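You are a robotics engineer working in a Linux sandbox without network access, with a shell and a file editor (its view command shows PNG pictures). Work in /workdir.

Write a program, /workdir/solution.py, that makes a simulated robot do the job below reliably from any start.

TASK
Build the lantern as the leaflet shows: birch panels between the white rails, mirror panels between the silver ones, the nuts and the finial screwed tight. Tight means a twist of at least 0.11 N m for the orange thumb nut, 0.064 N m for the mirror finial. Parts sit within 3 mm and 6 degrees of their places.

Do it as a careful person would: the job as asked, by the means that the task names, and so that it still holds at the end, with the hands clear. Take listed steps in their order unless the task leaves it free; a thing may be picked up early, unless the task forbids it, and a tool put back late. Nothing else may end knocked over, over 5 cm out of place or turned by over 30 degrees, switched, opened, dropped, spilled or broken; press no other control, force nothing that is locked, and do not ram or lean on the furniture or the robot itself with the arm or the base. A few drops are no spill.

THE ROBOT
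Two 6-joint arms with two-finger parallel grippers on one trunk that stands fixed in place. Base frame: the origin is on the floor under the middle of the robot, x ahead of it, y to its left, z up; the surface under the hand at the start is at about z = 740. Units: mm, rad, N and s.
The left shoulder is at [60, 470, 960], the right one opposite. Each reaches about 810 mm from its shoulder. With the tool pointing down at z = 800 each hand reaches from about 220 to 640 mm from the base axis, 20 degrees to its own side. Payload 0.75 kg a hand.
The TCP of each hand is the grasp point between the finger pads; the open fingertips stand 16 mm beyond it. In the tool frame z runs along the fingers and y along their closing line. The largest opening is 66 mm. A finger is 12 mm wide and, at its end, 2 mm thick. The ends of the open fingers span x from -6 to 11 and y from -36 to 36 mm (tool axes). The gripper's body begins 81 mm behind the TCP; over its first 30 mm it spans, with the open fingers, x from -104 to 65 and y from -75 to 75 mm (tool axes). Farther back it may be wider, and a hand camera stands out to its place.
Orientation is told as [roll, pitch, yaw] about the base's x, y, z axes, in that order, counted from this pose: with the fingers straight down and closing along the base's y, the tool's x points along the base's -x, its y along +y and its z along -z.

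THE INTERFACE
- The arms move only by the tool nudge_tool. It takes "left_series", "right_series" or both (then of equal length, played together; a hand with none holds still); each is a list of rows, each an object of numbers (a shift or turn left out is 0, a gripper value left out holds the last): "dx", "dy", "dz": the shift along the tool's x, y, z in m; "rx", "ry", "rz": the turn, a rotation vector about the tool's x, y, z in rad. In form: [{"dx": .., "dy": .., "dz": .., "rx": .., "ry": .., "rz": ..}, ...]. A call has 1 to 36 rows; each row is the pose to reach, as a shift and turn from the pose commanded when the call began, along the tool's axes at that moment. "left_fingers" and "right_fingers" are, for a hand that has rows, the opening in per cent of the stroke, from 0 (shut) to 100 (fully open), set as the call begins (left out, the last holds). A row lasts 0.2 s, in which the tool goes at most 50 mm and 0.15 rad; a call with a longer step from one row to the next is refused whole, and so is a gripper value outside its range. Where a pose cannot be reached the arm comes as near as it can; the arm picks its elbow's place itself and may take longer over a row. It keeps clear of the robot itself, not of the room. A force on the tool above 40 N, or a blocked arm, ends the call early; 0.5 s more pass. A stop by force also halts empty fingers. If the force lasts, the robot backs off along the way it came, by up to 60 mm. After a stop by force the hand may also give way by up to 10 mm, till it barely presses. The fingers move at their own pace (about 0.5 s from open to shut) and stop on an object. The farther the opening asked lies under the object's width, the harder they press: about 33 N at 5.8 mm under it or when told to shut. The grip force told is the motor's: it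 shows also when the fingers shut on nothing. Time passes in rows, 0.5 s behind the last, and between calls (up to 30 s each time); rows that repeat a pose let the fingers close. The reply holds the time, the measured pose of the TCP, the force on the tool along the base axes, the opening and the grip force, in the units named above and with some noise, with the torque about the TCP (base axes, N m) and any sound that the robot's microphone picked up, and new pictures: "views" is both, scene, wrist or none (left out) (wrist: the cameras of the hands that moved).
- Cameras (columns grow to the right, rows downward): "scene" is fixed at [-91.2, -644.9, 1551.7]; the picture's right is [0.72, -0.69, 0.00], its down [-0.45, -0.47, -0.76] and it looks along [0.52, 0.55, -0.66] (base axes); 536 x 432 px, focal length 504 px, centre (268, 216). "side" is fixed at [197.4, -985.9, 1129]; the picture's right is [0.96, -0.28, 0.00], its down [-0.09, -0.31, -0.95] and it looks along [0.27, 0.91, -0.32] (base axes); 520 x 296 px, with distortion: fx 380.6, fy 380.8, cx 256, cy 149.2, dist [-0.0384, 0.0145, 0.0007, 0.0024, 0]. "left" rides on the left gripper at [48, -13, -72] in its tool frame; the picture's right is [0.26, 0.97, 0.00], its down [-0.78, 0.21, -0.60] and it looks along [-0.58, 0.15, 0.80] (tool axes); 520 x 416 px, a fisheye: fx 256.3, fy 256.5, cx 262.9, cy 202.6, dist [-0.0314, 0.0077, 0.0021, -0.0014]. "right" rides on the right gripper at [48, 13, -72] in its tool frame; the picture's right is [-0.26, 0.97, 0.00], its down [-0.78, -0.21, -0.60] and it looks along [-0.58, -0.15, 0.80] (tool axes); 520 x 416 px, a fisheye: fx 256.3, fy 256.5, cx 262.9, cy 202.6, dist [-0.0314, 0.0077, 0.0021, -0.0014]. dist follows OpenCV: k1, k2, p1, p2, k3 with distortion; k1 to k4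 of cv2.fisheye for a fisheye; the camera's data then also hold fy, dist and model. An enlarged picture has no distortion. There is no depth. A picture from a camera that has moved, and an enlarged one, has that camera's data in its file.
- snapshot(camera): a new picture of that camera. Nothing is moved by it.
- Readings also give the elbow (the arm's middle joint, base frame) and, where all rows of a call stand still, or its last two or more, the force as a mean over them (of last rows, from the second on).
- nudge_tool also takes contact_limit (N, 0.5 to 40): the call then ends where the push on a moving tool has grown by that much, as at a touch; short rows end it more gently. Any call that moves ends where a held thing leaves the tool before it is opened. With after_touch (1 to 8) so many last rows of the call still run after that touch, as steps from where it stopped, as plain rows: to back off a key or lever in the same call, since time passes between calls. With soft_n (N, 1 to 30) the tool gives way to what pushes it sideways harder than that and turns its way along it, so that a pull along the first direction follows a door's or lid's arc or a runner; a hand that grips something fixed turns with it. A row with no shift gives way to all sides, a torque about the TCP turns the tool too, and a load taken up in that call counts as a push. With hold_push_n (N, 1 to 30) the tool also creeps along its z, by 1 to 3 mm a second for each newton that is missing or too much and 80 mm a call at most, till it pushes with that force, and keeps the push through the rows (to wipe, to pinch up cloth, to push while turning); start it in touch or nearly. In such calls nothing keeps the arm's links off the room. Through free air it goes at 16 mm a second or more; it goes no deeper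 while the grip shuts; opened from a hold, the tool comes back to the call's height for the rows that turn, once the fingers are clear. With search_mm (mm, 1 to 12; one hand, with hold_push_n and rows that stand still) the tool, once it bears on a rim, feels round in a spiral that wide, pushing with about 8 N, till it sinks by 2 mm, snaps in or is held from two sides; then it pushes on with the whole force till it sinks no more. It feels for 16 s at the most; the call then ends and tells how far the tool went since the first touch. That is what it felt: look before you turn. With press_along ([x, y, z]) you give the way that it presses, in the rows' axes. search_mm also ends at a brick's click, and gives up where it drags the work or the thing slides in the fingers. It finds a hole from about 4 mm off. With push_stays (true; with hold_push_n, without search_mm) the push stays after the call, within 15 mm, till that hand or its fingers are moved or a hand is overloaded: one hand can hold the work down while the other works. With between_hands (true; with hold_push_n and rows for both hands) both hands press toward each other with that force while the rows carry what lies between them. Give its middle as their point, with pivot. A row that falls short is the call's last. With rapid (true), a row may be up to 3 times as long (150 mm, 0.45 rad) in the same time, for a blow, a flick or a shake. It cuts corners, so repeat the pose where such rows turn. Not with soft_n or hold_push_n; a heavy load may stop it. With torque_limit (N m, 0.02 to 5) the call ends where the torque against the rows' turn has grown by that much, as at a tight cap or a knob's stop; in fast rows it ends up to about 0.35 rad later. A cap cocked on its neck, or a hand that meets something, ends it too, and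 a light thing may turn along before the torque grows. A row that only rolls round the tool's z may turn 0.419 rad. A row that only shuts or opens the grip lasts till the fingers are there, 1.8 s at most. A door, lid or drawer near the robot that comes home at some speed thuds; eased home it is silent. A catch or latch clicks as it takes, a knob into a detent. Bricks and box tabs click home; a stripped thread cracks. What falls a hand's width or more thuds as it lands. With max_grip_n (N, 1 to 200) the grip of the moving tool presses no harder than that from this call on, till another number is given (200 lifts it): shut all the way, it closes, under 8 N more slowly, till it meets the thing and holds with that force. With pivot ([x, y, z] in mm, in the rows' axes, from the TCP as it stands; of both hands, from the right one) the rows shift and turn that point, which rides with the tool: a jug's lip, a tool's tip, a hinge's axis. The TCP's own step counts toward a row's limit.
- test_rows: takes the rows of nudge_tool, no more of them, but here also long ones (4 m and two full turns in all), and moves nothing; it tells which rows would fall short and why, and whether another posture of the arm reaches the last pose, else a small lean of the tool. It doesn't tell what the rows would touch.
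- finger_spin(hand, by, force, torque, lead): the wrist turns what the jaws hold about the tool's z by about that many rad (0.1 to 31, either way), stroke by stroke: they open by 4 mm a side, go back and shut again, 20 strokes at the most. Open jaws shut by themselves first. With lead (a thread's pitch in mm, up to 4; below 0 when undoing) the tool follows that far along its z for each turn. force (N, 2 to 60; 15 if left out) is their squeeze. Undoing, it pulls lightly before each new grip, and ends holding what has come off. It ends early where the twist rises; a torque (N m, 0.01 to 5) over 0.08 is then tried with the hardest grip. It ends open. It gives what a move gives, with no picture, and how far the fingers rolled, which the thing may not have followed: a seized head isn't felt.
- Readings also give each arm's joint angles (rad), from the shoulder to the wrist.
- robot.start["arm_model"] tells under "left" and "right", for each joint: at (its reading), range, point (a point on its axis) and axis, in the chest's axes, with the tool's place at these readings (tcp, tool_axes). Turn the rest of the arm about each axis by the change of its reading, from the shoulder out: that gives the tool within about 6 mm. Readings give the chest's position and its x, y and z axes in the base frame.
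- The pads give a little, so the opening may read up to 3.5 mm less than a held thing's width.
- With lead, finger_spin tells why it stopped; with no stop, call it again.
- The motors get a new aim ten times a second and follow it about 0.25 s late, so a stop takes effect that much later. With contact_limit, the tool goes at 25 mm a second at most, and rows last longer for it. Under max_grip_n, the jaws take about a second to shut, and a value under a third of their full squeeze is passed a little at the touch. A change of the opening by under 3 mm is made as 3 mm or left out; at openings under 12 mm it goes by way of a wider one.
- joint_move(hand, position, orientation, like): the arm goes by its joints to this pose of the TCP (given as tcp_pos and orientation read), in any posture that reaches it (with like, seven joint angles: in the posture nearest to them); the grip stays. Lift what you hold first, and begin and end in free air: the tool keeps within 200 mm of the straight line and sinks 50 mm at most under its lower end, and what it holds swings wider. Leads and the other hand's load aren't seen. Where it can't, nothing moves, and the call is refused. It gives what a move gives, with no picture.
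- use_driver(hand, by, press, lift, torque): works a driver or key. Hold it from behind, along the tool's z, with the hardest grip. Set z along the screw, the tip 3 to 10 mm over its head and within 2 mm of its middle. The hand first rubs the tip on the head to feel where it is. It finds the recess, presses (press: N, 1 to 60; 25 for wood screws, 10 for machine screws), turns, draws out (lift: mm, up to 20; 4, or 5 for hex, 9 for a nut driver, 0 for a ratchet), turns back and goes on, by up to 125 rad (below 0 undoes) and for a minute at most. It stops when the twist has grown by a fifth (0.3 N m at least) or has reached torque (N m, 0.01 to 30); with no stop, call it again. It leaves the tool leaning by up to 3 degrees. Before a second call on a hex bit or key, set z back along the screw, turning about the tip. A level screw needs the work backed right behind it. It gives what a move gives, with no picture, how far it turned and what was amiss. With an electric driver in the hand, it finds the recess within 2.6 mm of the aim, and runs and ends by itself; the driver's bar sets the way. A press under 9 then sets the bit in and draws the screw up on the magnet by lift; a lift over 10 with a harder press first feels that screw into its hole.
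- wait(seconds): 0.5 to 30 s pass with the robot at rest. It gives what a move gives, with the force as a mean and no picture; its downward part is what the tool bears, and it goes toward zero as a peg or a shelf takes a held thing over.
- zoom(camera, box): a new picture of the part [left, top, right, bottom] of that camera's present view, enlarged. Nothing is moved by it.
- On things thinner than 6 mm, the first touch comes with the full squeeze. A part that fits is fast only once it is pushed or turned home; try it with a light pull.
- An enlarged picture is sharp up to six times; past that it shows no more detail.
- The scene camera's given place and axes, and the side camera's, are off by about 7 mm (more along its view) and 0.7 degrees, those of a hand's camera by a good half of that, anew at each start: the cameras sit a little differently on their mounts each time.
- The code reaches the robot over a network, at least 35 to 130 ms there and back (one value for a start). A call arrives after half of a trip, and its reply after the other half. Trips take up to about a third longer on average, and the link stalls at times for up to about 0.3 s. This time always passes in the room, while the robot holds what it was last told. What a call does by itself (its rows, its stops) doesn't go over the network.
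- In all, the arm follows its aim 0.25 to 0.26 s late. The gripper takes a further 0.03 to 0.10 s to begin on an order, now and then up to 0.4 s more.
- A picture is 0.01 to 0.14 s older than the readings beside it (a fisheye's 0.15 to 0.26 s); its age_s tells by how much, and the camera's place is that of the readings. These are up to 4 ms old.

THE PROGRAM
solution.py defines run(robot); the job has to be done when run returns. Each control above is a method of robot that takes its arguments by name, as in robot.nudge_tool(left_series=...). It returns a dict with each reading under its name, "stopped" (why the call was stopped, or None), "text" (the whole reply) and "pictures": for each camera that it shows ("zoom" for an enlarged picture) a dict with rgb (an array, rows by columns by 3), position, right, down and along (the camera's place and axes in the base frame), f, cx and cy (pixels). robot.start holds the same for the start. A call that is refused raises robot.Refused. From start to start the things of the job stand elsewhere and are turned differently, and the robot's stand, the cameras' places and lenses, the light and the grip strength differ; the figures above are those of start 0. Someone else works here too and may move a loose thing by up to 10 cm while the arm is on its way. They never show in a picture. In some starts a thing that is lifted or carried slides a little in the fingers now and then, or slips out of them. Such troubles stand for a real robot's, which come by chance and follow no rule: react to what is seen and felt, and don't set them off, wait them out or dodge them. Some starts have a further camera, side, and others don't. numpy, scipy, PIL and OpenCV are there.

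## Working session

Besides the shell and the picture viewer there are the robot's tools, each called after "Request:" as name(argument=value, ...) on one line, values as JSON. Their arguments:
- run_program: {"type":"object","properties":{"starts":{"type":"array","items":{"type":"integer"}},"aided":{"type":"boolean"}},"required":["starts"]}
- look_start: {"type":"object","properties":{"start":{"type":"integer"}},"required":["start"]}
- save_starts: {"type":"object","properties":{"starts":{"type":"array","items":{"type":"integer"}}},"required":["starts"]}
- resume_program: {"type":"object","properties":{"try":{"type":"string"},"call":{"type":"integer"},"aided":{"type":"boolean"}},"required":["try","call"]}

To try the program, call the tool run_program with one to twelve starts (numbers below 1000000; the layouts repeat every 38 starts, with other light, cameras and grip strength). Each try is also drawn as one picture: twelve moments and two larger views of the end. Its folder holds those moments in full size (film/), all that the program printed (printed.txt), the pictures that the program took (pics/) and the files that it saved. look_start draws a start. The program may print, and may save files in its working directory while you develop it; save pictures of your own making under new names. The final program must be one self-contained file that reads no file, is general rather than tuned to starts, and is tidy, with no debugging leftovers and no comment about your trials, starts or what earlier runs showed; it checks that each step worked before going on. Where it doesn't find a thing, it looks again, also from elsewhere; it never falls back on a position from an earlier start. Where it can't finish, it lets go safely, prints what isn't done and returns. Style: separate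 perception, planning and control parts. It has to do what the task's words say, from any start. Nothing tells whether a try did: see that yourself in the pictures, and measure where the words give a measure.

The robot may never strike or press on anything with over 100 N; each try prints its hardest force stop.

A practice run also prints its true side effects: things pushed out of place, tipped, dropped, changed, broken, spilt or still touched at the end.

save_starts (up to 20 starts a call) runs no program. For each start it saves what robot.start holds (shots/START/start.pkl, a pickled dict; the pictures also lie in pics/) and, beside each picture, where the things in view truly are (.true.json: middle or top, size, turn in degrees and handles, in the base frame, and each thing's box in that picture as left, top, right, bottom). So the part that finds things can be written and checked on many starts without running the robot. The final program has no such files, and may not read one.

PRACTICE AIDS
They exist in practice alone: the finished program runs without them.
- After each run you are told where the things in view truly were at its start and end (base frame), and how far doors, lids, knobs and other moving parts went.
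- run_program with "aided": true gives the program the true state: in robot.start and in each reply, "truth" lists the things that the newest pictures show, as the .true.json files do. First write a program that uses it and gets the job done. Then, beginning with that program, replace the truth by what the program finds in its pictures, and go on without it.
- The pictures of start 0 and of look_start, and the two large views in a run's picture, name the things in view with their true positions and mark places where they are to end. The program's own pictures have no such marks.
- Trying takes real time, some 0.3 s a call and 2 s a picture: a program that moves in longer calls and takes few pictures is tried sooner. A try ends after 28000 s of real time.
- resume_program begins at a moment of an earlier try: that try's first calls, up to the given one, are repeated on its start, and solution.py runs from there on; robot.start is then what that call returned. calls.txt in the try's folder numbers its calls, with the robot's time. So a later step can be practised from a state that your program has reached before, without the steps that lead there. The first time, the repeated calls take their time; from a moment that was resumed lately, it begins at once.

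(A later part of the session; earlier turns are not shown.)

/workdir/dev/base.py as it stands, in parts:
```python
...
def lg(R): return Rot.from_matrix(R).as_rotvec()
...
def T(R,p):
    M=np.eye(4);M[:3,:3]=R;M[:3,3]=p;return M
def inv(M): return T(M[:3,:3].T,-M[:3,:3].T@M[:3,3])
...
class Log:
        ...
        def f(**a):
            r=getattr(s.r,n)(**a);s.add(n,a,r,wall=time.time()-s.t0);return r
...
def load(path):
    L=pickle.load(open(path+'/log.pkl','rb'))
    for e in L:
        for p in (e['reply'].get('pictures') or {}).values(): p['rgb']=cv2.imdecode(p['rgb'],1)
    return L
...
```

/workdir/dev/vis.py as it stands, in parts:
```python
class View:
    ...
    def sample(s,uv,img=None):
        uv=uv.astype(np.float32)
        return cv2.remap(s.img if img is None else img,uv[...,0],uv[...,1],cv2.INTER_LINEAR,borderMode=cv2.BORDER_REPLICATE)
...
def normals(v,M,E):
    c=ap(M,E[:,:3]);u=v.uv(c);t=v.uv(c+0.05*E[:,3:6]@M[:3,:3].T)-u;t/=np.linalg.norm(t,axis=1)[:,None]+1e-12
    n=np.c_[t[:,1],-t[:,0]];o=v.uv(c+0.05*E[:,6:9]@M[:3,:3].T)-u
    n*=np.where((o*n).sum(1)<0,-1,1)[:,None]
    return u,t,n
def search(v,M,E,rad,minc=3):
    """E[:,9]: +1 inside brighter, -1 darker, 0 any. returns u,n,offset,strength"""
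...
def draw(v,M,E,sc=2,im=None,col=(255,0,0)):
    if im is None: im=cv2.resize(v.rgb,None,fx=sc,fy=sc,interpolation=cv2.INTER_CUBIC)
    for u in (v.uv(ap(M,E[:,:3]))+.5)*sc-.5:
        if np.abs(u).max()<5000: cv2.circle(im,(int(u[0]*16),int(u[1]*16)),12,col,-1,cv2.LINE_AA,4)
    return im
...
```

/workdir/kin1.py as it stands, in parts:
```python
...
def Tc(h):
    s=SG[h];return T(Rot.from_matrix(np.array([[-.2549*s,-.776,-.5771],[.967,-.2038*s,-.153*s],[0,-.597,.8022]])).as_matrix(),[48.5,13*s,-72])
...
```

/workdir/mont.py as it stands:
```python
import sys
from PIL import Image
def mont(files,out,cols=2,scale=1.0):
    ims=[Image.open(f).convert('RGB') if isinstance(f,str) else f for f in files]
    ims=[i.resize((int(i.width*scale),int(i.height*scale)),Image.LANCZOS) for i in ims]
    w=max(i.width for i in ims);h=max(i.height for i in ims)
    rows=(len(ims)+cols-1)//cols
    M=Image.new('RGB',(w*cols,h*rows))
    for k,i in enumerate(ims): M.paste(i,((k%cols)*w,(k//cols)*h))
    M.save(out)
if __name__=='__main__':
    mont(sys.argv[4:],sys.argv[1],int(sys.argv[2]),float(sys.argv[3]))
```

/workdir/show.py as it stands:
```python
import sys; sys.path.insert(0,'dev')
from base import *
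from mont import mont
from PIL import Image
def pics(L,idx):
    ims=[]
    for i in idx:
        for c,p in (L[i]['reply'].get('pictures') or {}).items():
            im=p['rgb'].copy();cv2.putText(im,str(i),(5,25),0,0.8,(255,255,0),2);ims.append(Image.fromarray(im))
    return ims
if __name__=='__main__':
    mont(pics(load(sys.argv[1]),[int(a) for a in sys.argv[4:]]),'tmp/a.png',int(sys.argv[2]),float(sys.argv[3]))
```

View /workdir/start0/pics/000_scene.png

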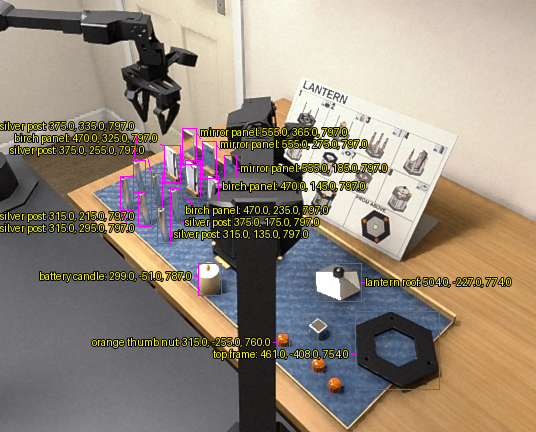

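```bash
cd /workdir; python3 show.py runs/004_start0 4 0.8 81 82 83 84 85 86 87 164 165 166 167 168 ; ls tmp pics; cat shots/0/pics/*scene.true.json | head -c 2500
```

```text
pics:

tmp:
a.png
b.png
poses.pkl
{"time_s": 0.0, "things": [{"name": "battery candle", "centre": [299.0, -51.0, 787.0], "size": [44.0, 44.0, 74.0], "yaw": 45.0, "tilt": 0, "foot_top_z": [750.0, 824.0], "box": [198, 263, 221, 295]}, {"name": "silver post", "centre": [315.0, 135.0, 797.0], "size": [16.0, 16.0, 95.0], "yaw": -90.0, "tilt": 0, "foot_top_z": [750.0, 845.0], "box": [157, 207, 170, 243]}, {"name": "birch panel", "centre": [470.0, 145.0, 797.0], "size": [46.0, 5.0, 94.0], "yaw": -90.0, "tilt": 0, "foot_top_z": [750.0, 844.0], "box": [207, 175, 218, 199]}, {"name": "silver post", "centre": [315.0, 215.0, 797.0], "size": [16.0, 16.0, 95.0], "yaw": -90.0, "tilt": 0, "foot_top_z": [750.0, 845.0], "box": [138, 191, 151, 226]}, {"name": "mirror panel", "centre": [555.0, 185.0, 797.0], "size": [46.0, 5.0, 94.0], "yaw": -90.0, "tilt": 0, "foot_top_z": [750.0, 844.0], "box": [224, 155, 236, 177]}, {"name": "silver post", "centre": [315.0, 295.0, 797.0], "size": [16.0, 16.0, 95.0], "yaw": -90.0, "tilt": 0, "foot_top_z": [750.0, 845.0], "box": [120, 176, 133, 210]}, {"name": "birch panel", "centre": [470.0, 235.0, 797.0], "size": [46.0, 5.0, 94.0], "yaw": -90.0, "tilt": 0, "foot_top_z": [750.0, 844.0], "box": [185, 160, 200, 197]}, {"name": "silver post", "centre": [375.0, 175.0, 797.0], "size": [16.0, 16.0, 95.0], "yaw": -90.0, "tilt": 0, "foot_top_z": [750.0, 845.0], "box": [170, 188, 181, 223]}, {"name": "mirror panel", "centre": [555.0, 275.0, 797.0], "size": [46.0, 5.0, 94.0], "yaw": -90.0, "tilt": 0, "foot_top_z": [750.0, 844.0], "box": [202, 141, 216, 178]}, {"name": "silver post", "centre":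 [375.0, 255.0, 797.0], "size": [16.0, 16.0, 95.0], "yaw": -90.0, "tilt": 0, "foot_top_z": [750.0, 845.0], "box": [151, 173, 162, 207]}, {"name": "birch panel", "centre": [470.0, 325.0, 797.0], "size": [46.0, 5.0, 94.0], "yaw": -90.0, "tilt": 0, "foot_top_z": [750.0, 844.0], "box": [164, 145, 180, 182]}, {"name": "silver post", "centre": [375.0, 335.0, 797.0], "size": [16.0, 16.0, 95.0], "yaw": -90.0, "tilt": 0, "foot_top_z": [750.0, 845.0], "box": [133, 160, 145, 192]}, {"name": "mirror panel", "centre": [555.0, 365.0, 797.0], "size": [46.0, 5.0, 94.0], "yaw": -90.0, "tilt": 0, "foot_top_z": [750.0, 844.0], "box": [182, 128, 196, 164]}, {"name": "top frame", "centre": [461.0, -408.0, 754.0], "size": [166.0, 146.0, 9.0], "yaw": 102.0, "tilt": 0, "foot_top_z": [750.0, 759.0], "box": [355, 311, 439, 389]}, {"name": "lantern roof", "centre": [504.0, -227.0, 774.0], "size": [104.0, 90.0, 49.0], "yaw":
```

View /workdir/tmp/a.png

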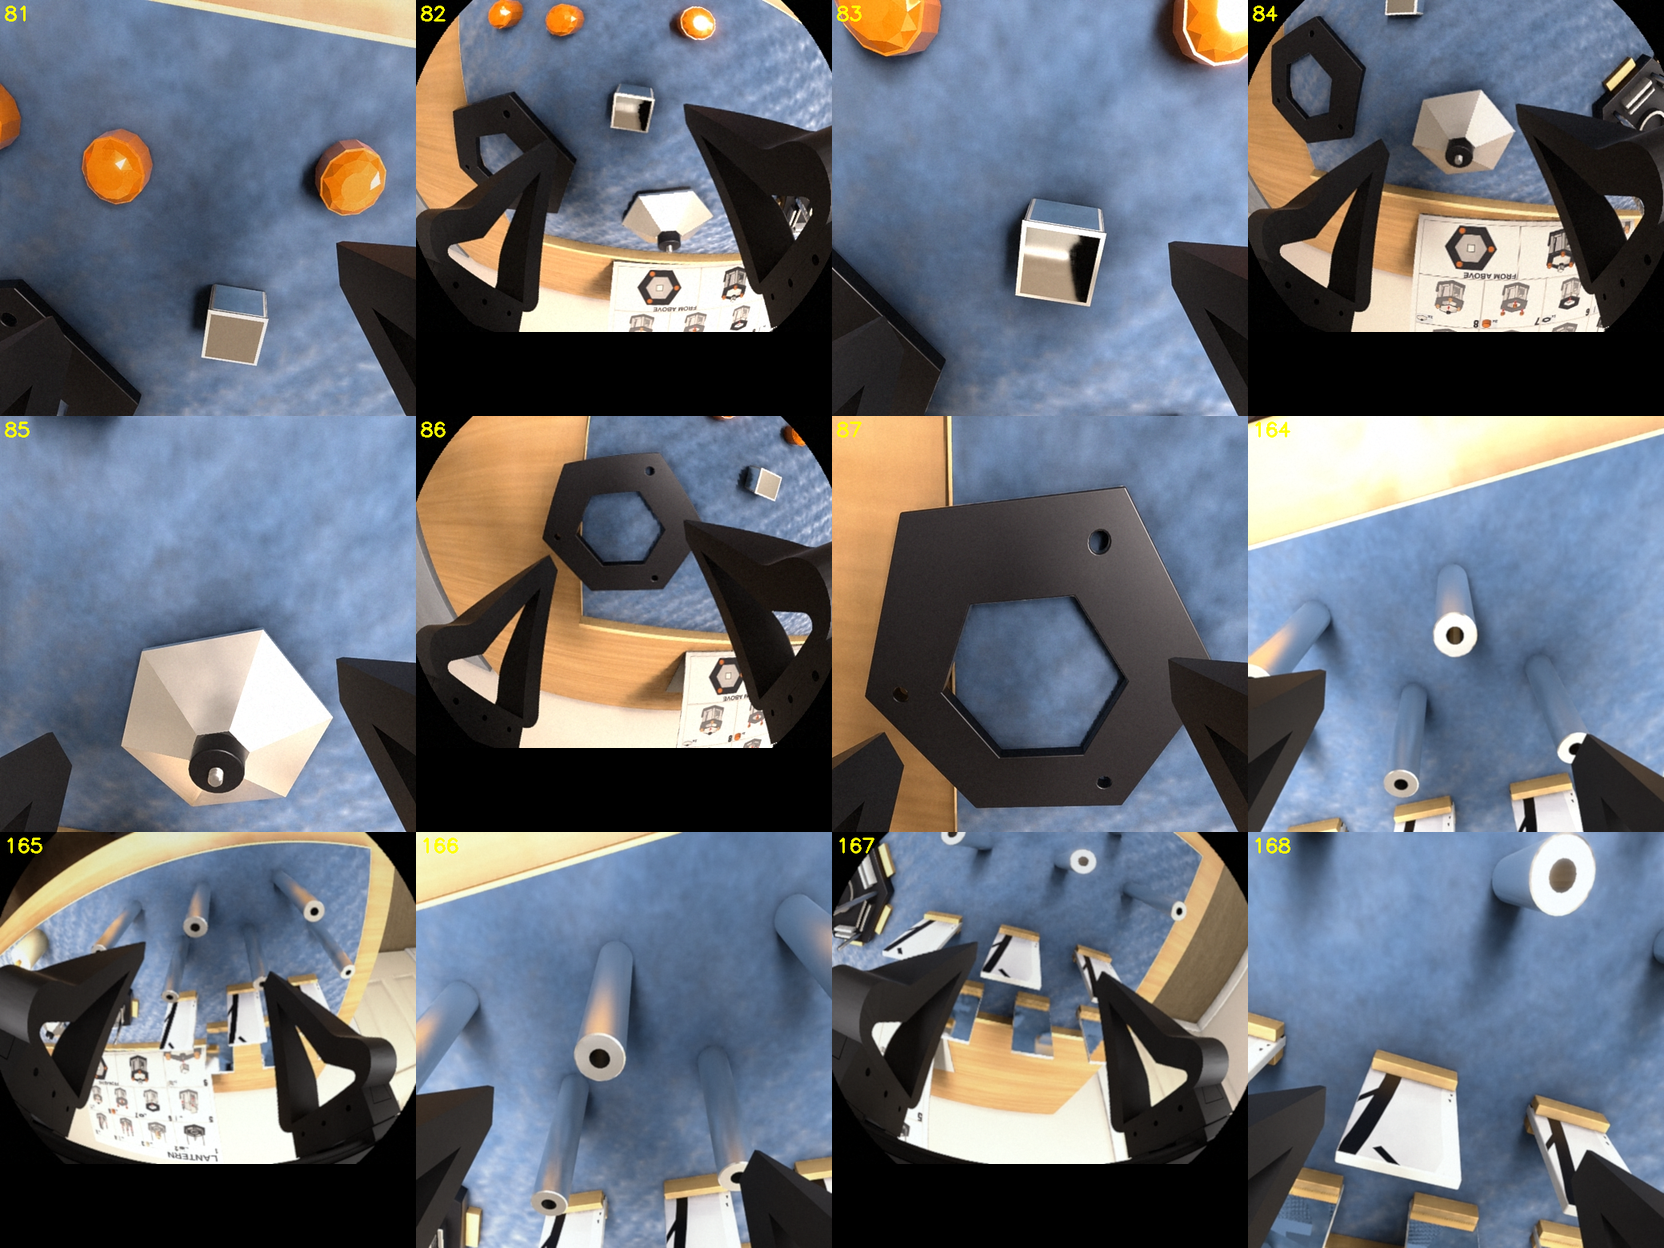

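```bash
cd /workdir; python3 - <<'E'
import pickle
for run in ('runs/002_start0','runs/003_start0'):
    import os
    print(os.listdir(run)); print(sorted(os.listdir(run+'/pics')))
E
cat runs/003_start0/calls.txt | cut -c1-200 | head -40
```

```text
['film', 'calls.txt', 'solution.py', 'printed.txt', 'pics', 'film.png']
['000_left.json', '000_left.png', '000_right.json', '000_right.png', '000_scene.json', '000_scene.png', '000_side.json', '000_side.png', '001_zoom.json', '001_zoom.png', '002_zoom.json', '002_zoom.png', '003_zoom.json', '003_zoom.png', '004_zoom.json', '004_zoom.png', '005_zoom.json', '005_zoom.png', '006_zoom.json', '006_zoom.png', '007_zoom.json', '007_zoom.png', '008_zoom.json', '008_zoom.png', '009_zoom.json', '009_zoom.png', '010_zoom.json', '010_zoom.png', '011_zoom.json', '011_zoom.png', '012_zoom.json', '012_zoom.png']
['film', 'calls.txt', 'solution.py', 'printed.txt', 'pics', 'log.pkl', 'film.png']
['000_left.json', '000_left.png', '000_right.json', '000_right.png', '000_scene.json', '000_scene.png', '000_side.json', '000_side.png', '003_right.json', '003_right.png', '004_right.json', '004_right.png', '006_zoom.json', '006_zoom.png', '007_right.json', '007_right.png', '008_zoom.json', '008_zoom.png', '009_right.json', '009_right.png', '011_right.json', '011_right.png', '012_right.json', '012_right.png', '014_zoom.json', '014_zoom.png', '015_right.json', '015_right.png', '016_zoom.json', '016_zoom.png', '017_right.json', '017_right.png', '018_right.json', '018_right.png', '020_right.json', '020_right.png', '021_right.json', '021_right.png', '022_zoom.json', '022_zoom.png', '023_right.json', '023_right.png', '024_right.json', '024_right.png', '026_right.json', '026_right.png', '027_left.json', '027_left.png', '028_left.json', '028_left.png', '029_left.json',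 '029_left.png', '031_left.json', '031_left.png', '032_left.json', '032_left.png', '034_left.json', '034_left.png', '035_left.json', '035_left.png', '036_left.json', '036_left.png', '037_left.json', '037_left.png', '038_left.json', '038_left.png', '040_left.json', '040_left.png']
1 1.4 s joint_move
2 2.7 s joint_move
3 3.9 s nudge_tool
4 5.2 s nudge_tool
5 5.3 s zoom
6 6.7 s nudge_tool
7 6.8 s zoom
8 10.5 s nudge_tool
9 13.9 s nudge_tool
10 16.9 s nudge_tool
11 16.9 s zoom
12 18.3 s nudge_tool
13 18.4 s zoom
14 21.4 s nudge_tool
15 22.1 s nudge_tool
16 22.9 s nudge_tool
17 23.7 s nudge_tool
18 23.8 s zoom
19 25.7 s nudge_tool
20 27.5 s nudge_tool
21 28.5 s nudge_tool
22 30.4 s nudge_tool
23 31.8 s nudge_tool
24 34.2 s nudge_tool
25 38.0 s nudge_tool
26 41.1 s nudge_tool
27 41.9 s nudge_tool
28 43.9 s nudge_tool
29 44.6 s nudge_tool
30 45.8 s nudge_tool
31 46.6 s nudge_tool
32 47.3 s nudge_tool
33 52.7 s nudge_tool
34 53.5 s nudge_tool
35 54.2 s nudge_tool
36 54.9 s nudge_tool
37 55.7 s nudge_tool
38 56.4 s nudge_tool
39 57.2 s nudge_tool
40 57.9 s nudge_tool
```

```bash
cd /workdir; python3 mont.py tmp/a.png 4 0.8 runs/002_start0/pics/0{01,02,03,04,05,06,07,08,09,10,11,12}_zoom.png
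```

```text
(no output)
```

View /workdir/tmp/a.png

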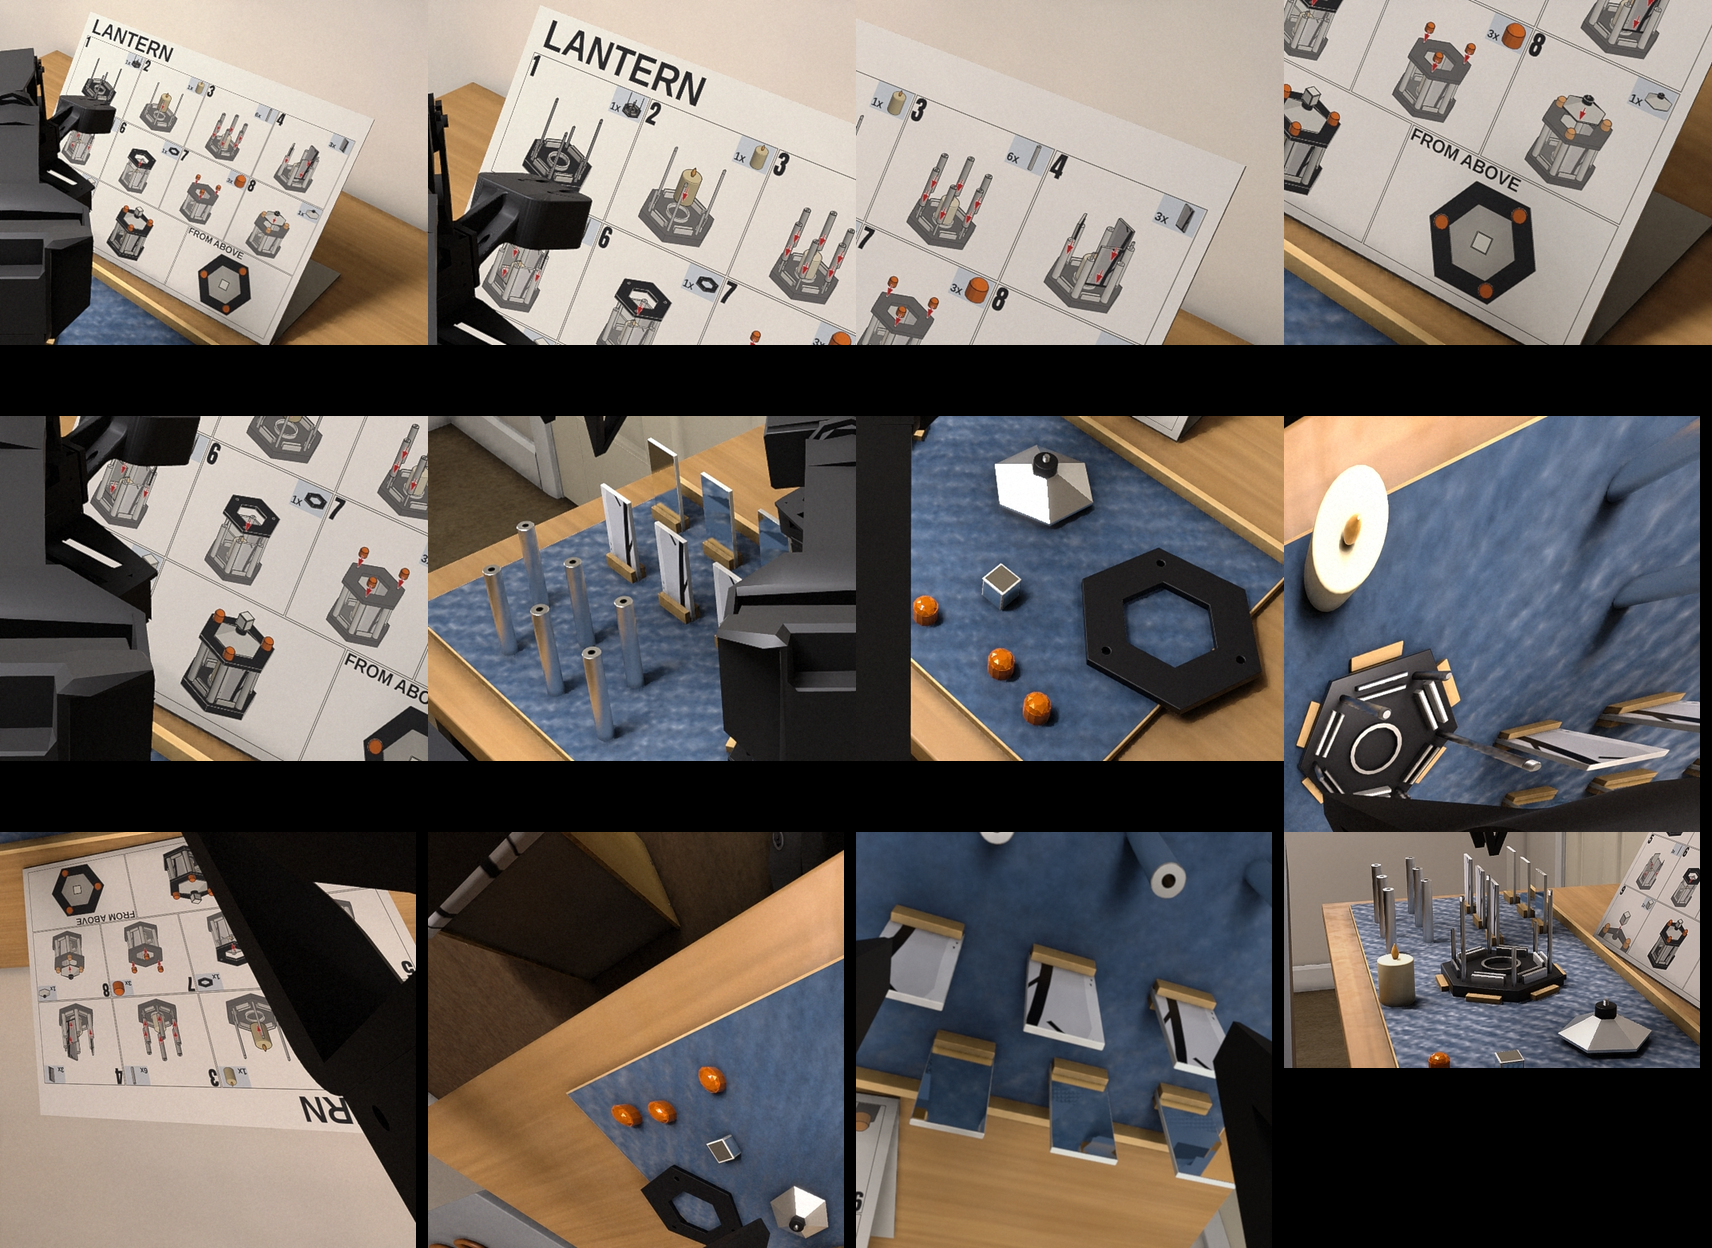

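```bash
cd /workdir; python3 - <<'E'
import sys; sys.path.insert(0,'dev')
from base import *
from mont import mont
from PIL import Image
ims=[]
for run in ('runs/005_start0','runs/005_start14'):
    L=load(run)
    for i,e in enumerate(L):
        if e.get('tag')=='finger':
            p=e['reply']['pictures']['zoom'];print(run,i,e['hand'],e['width'],p['rgb'].shape,p['f'],p['cx'],p['cy'])
            im=(255*(p['rgb']/255.)**0.55).astype(np.uint8)
            ims.append(Image.fromarray(im))
mont(ims[:6]+ims[6:9],'tmp/a.png',3,1)
E
```

```text
runs/005_start0 14 right 66.0 (520, 520, 3) 410.8 267.1 311.2
runs/005_start0 16 right 32.9 (520, 520, 3) 410.8 267.1 311.2
runs/005_start0 18 right 8.1 (520, 520, 3) 410.8 267.1 311.2
runs/005_start0 32 left 66.0 (520, 520, 3) 410.8 267.1 311.2
runs/005_start0 34 left 32.9 (520, 520, 3) 410.8 267.1 311.2
runs/005_start0 36 left 8.1 (520, 520, 3) 410.8 267.1 311.2
runs/005_start14 14 right 65.9 (520, 520, 3) 410.8 267.1 311.2
runs/005_start14 16 right 32.9 (520, 520, 3) 410.8 267.1 311.2
runs/005_start14 18 right 8.1 (520, 520, 3) 410.8 267.1 311.2
runs/005_start14 32 left 65.9 (520, 520, 3) 410.8 267.1 311.2
runs/005_start14 34 left 32.9 (520, 520, 3) 410.8 267.1 311.2
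runs/005_start14 36 left 8.1 (520, 520, 3) 410.8 267.1 311.2
```

View /workdir/tmp/a.png

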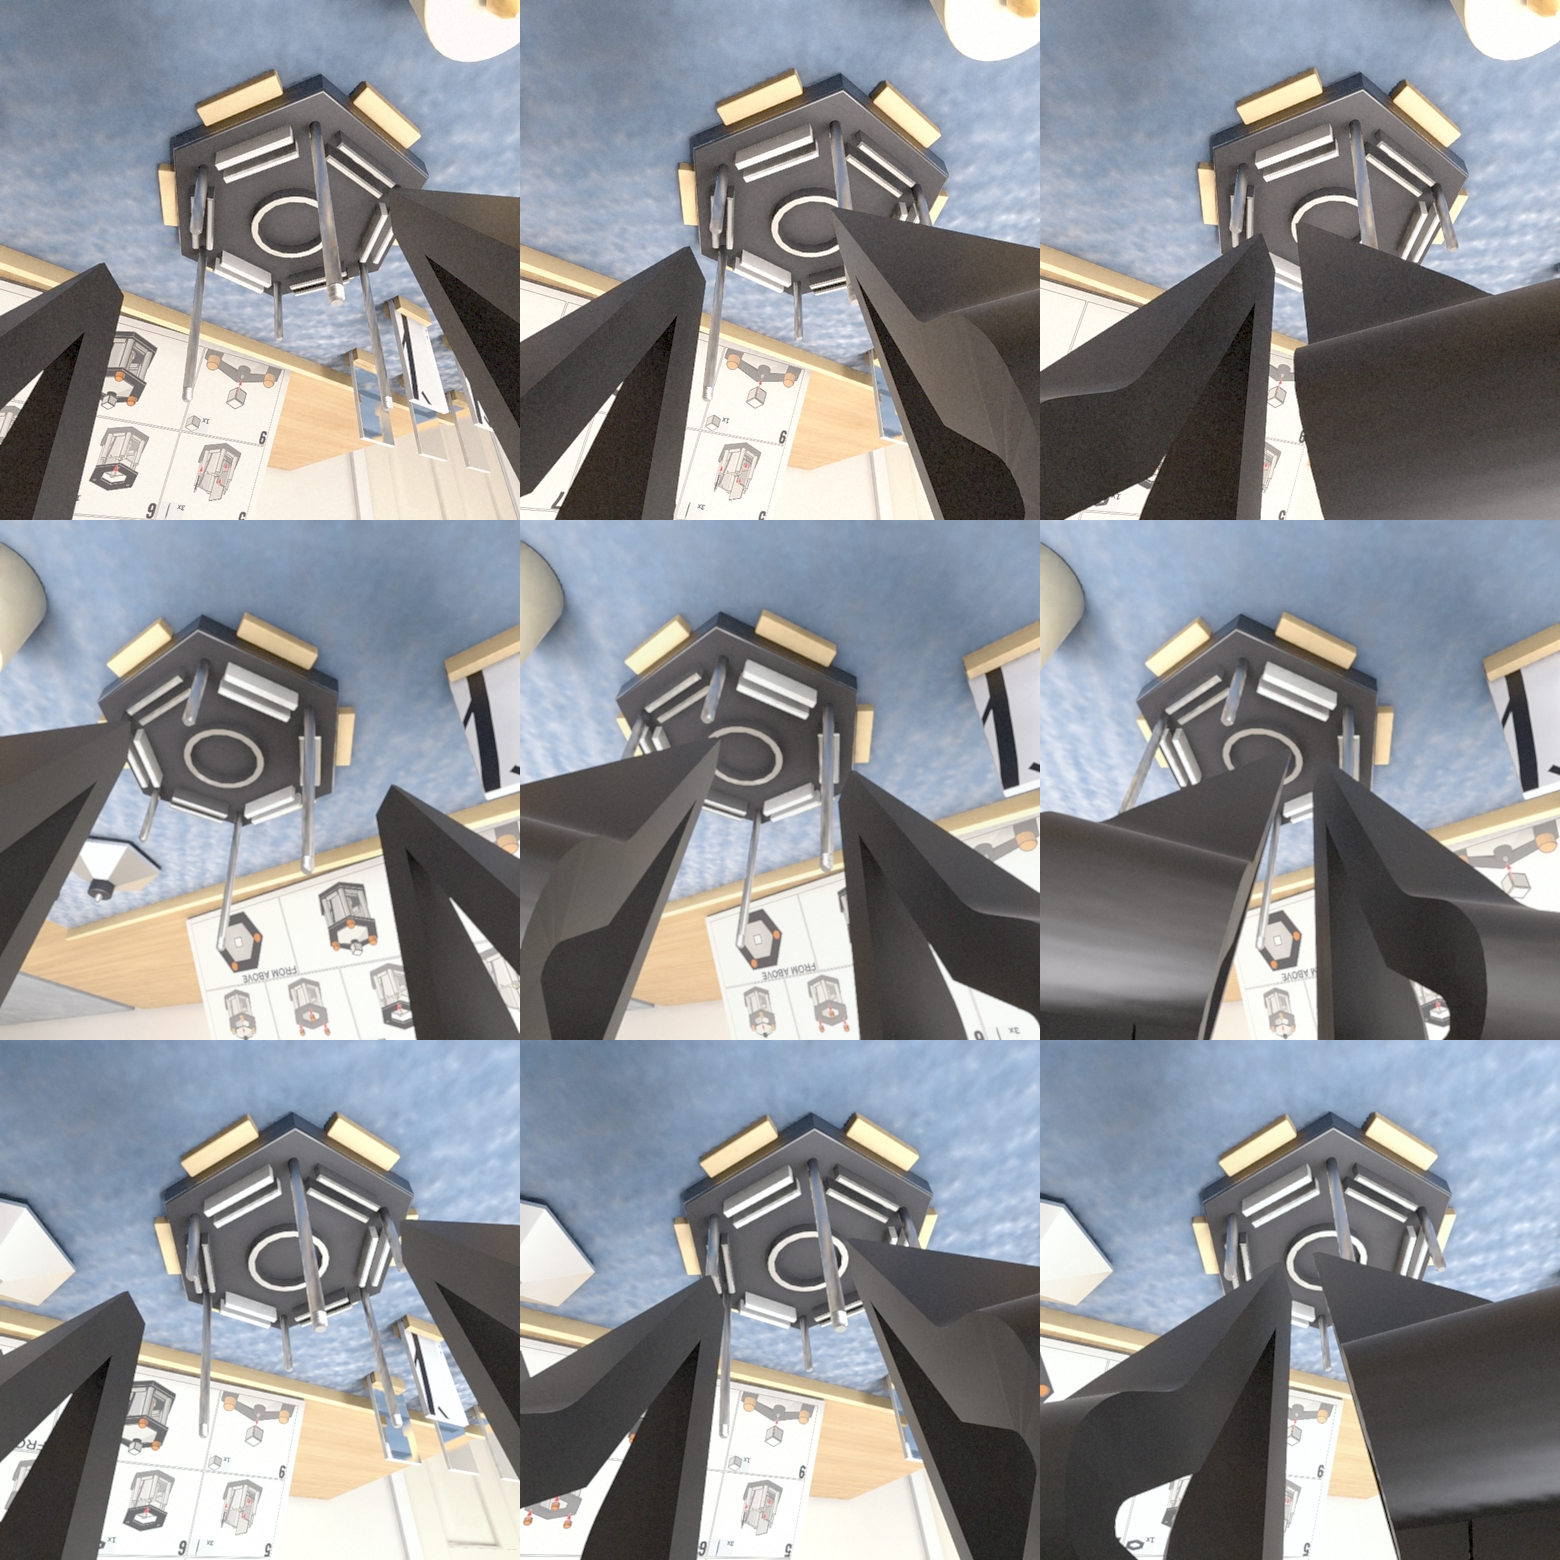

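```bash
cd /workdir; cat > fing.py <<'E'
exec(open('kin1.py').read().split("if __name__")[0])
def fedges(g,w):
    E=[]
    for s in (1,-1):
        A=np.array([g['xa'],s*(w/2+g['ya']),16]);C=np.array([g['xc'],s*(w/2+g['yc']),16+g['zc']])
        A2=A+36*np.array([g['ax'],s*g['ay'],-1]);C2=C+36*np.array([-g['cx'],s*g['cy'],-1])
        a=seg(A,A2,(0,s,.3),np.linalg.norm(A2-A)/18,2);c=seg(C,C2,(-1,-s*1.0,0),np.linalg.norm(C2-C)/18,2)
        b=seg(A,C,(0,-s,.5),np.linalg.norm(A-C)/4,1)
        E+=[a,c,b]
    return pol(np.vstack(E),-1)
G0=dict(xa=6.,ya=1.,ax=.3,ay=.35,xc=-2.,yc=0.,zc=0.,cx=.3,cy=0.)
if __name__=='__main__':
    V={}
    for run in ('runs/005_start0','runs/005_start5','runs/005_start3','runs/005_start14'):
        L=load(run)
        for e in L:
            if e.get('tag')=='finger': V.setdefault((run,e['hand']),[]).append((View(e['reply']['pictures']['zoom']),e['width']))
    pickle.dump({k:[(v.rgb,v.f,v.c,w) for v,w in x] for k,x in V.items()},open('tmp/fv.pkl','wb'))
    vs=V[('runs/005_start0','right')]
    man=[[((105,263),(0,318)),((123,296),(72,520)),((392,187),(520,197)),((392,205),(510,450))],
         [((175,247),(0,343)),((185,282),(154,520)),((312,208),(520,247)),(None,(352,355))],
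         [((222,234),(0,377)),((234,270),(218,520)),((258,224),(455,295)),(None,(268,348))]]
    keys=list(G0)
    def res(x):
        g=dict(zip(keys,x[:9]));M=inv(Tc('right')@ex(x[9:]*[1,1,1,.01,.01,.01]));r=[]
        for (v,w),m in zip(vs,man):
            for j,(p0,p1) in enumerate(m):
                s=-1 if j<2 else 1
                A=np.array([g['xa'],s*(w/2+g['ya']),16]) if j%2==0 else np.array([g['xc'],s*(w/2+g['yc']),16+g['zc']])
                D=np.array([g['ax'],s*g['ay'],-1]) if j%2==0 else np.array([-g['cx'],s*g['cy'],-1])
                u0,u1=v.uv(ap(M,A)),v.uv(ap(M,A+20*D));t=(u1-u0)/np.linalg.norm(u1-u0)
                if p0: r+=list((u0-p0)*(1 if j!=3 else .2))
                d=np.array(p1)-u0;r.append(d[0]*t[1]-d[1]*t[0])
        return np.r_[r,x[9:]*[.3,.3,.3,2,2,2],x[6]*3,(x[0]+x[4]-5)*3]
    s=least_squares(res,np.r_[list(G0.values()),np.zeros(6)]);print(dict(zip(keys,s.x.round(3))),s.x[9:],s.fun)
E
python3 fing.py
```

```text
{'xa': np.float64(6.689), 'ya': np.float64(-0.284), 'ax': np.float64(0.199), 'ay': np.float64(0.476), 'xc': np.float64(-1.658), 'yc': np.float64(-1.407), 'zc': np.float64(-1.635), 'cx': np.float64(0.338), 'cy': np.float64(0.098)} [ 5.54  0.53  7.66  0.11 -1.65  1.34] [ -1.65   1.36  -1.07  -0.09   0.03   5.01  -1.27   1.47  -0.68  -0.16   4.93   3.54  -5.46  -0.12  -2.05   2.39  -1.92   1.55  -0.87   1.49   1.11   0.56
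  -0.19  -0.92   2.34   4.23  -2.5   -5.31  -3.23   0.37  -0.17 -11.75   1.66   0.16   2.3    0.22  -3.31   2.69  -4.91   0.09]
```

```bash
cd /workdir; cat > fing2.py <<'E'
exec(open('fing.py').read().split("if __name__=='__main__':\n    V=")[0])
raw=pickle.load(open('tmp/fv.pkl','rb'))
def mk(rgb,f,c):
    v=View(dict(rgb=rgb,f=f[0],cx=c[0],cy=c[1],right=[1,0,0],down=[0,1,0],along=[0,0,1],position=[0,0,0]));v.img=40*np.log(v.img+12);return v
V={k:[(mk(*x[:3]),x[3]) for x in l] for k,l in raw.items()}
g=dict(xa=6.6,ya=0.,ax=.2,ay=.47,xc=-1.6,yc=-1.,zc=-1.,cx=.33,cy=0.09)
def score(vs,M,g):
    s=0
    for v,w in vs:
        E=fedges(g,w);u,t,n=normals(v,M,E);s+=np.clip((v.sample((u+4*n)[None])-v.sample((u-4*n)[None])).mean(2),-20,25).mean()
    return s
Ms={}
for k,vs in V.items():
    best=max(((score(vs,inv(Tc(k[1])@T(np.eye(3),[a,b,c])),g),a,b,c) for a in np.arange(-9,9.1,1) for b in np.arange(-9,9.1,1) for c in (-9,-6,-3,0,3,6,9)))
    Ms[k]=inv(Tc(k[1])@T(np.eye(3),best[1:]));print(k,best)
free=list(g)
for rad in (12,8,6,4,3,3):
    ks=list(V);rows=[]
    for i,k in enumerate(ks):
        for v,w in V[k]:
            E=fedges(g,w);u,n,d,s=search(v,Ms[k],E,rad);J=jac(v,Ms[k],E[:,:3],n)
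            K=np.stack([((v.uv(ap(Ms[k],fedges({**g,f:g[f]+.001},w)[:,:3]))-u)*n).sum(1)/.001 for f in free],1)
            A=np.zeros((len(E),6*len(ks)+len(free)));A[:,6*i:6*i+6]=J;A[:,6*len(ks):]=K;rows.append(np.c_[A,d,np.minimum(s/8,1)])
    R=np.vstack(rows);A,d,w0=R[:,:-2],R[:,-2],R[:,-1]
    x0=np.concatenate([np.r_[(D:=Tc(k[1])@Ms[k])[:3,3],lg(D[:3,:3])] for k in ks]+[np.zeros(len(free))])
    P=np.diag(([1/16]*3+[1/.007**2]*3)*len(ks)+[.01]*len(free));x=np.zeros(len(x0))
    for sc in (rad,rad/2,rad/4,rad/4):
        r=d-A@x;w=w0/(1+(r/max(sc,.6))**2)**2
        x=np.linalg.solve(A.T@(A*w[:,None])+P,A.T@(w*d)-P@x0)
    for i,k in enumerate(ks): Ms[k]=Ms[k]@ex(x[6*i:6*i+6])
    g={f:g[f]+dx for f,dx in zip(free,x[6*len(ks):])};print(rad,(np.abs(r[w0>0])<.7).mean())
print({k:round(float(x),3) for k,x in g.items()})
for k in ks: D=inv(Tc(k[1]))@inv(Ms[k]);print(k,D[:3,3],np.degrees(lg(D[:3,:3])))
ims=[]
for k in (ks[0],ks[3]):
    for v,w in V[k]:
        v.rgb=(255*(v.rgb/255.)**0.55).astype(np.uint8);ims.append(Image.fromarray(draw(v,Ms[k],fedges(g,w),1)[130:]))
mont(ims,'tmp/a.png',3,1);pickle.dump((g,Ms),open('tmp/fing.pkl','wb'))
E
time python3 fing2.py
```

```text
('runs/005_start0', 'right') (np.float32(55.373123), np.float64(4.0), np.float64(1.0), 6)
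('runs/005_start0', 'left') (np.float32(53.630894), np.float64(2.0), np.float64(1.0), -3)
('runs/005_start5', 'right') (np.float32(55.393623), np.float64(0.0), np.float64(1.0), 6)
('runs/005_start5', 'left') (np.float32(49.93805), np.float64(-1.0), np.float64(2.0), 3)
('runs/005_start3', 'right') (np.float32(56.505768), np.float64(-2.0), np.float64(2.0), -9)
('runs/005_start3', 'left') (np.float32(47.40292), np.float64(1.0), np.float64(4.0), 9)
('runs/005_start14', 'right') (np.float32(60.162575), np.float64(0.0), np.float64(5.0), 0)
('runs/005_start14', 'left') (np.float32(54.358116), np.float64(4.0), np.float64(1.0), 0)
12 0.8113831899404368
8 0.8582941571524513
6 0.8839103869653768
4 0.8989690721649485
3 0.9063150589868147
3 0.9075104311543811
{'xa': 8.398, 'ya': 0.679, 'ax': 0.193, 'ay': 0.449, 'xc': -0.979, 'yc': 0.002, 'zc': -2.33, 'cx': 0.36, 'cy': 0.099}
('runs/005_start0', 'right') [4.42 0.95 2.28] [ 0.14 -0.34  0.45]
('runs/005_start0', 'left') [ 2.26  0.45 -6.66] [-0.15  0.    0.04]
('runs/005_start5', 'right') [-0.83 -0.78  3.54] [-0.31 -0.01  0.03]
('runs/005_start5', 'left') [0.08 0.86 0.65] [ 0.11 -0.13 -0.02]
('runs/005_start3', 'right') [ -2.58   1.24 -12.23] [ 0.31 -0.09  0.26]
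('runs/005_start3', 'left') [1.42 1.88 8.35] [-0.36  0.06 -0.02]
('runs/005_start14', 'right') [ 0.81  4.18 -2.38] [ 0.11 -0.46  0.28]
('runs/005_start14', 'left') [ 3.85  0.57 -2.69] [ 0.1   0.29 -0.05]
real	0m35.678s
user	0m35.756s
sys	0m0.271s
```

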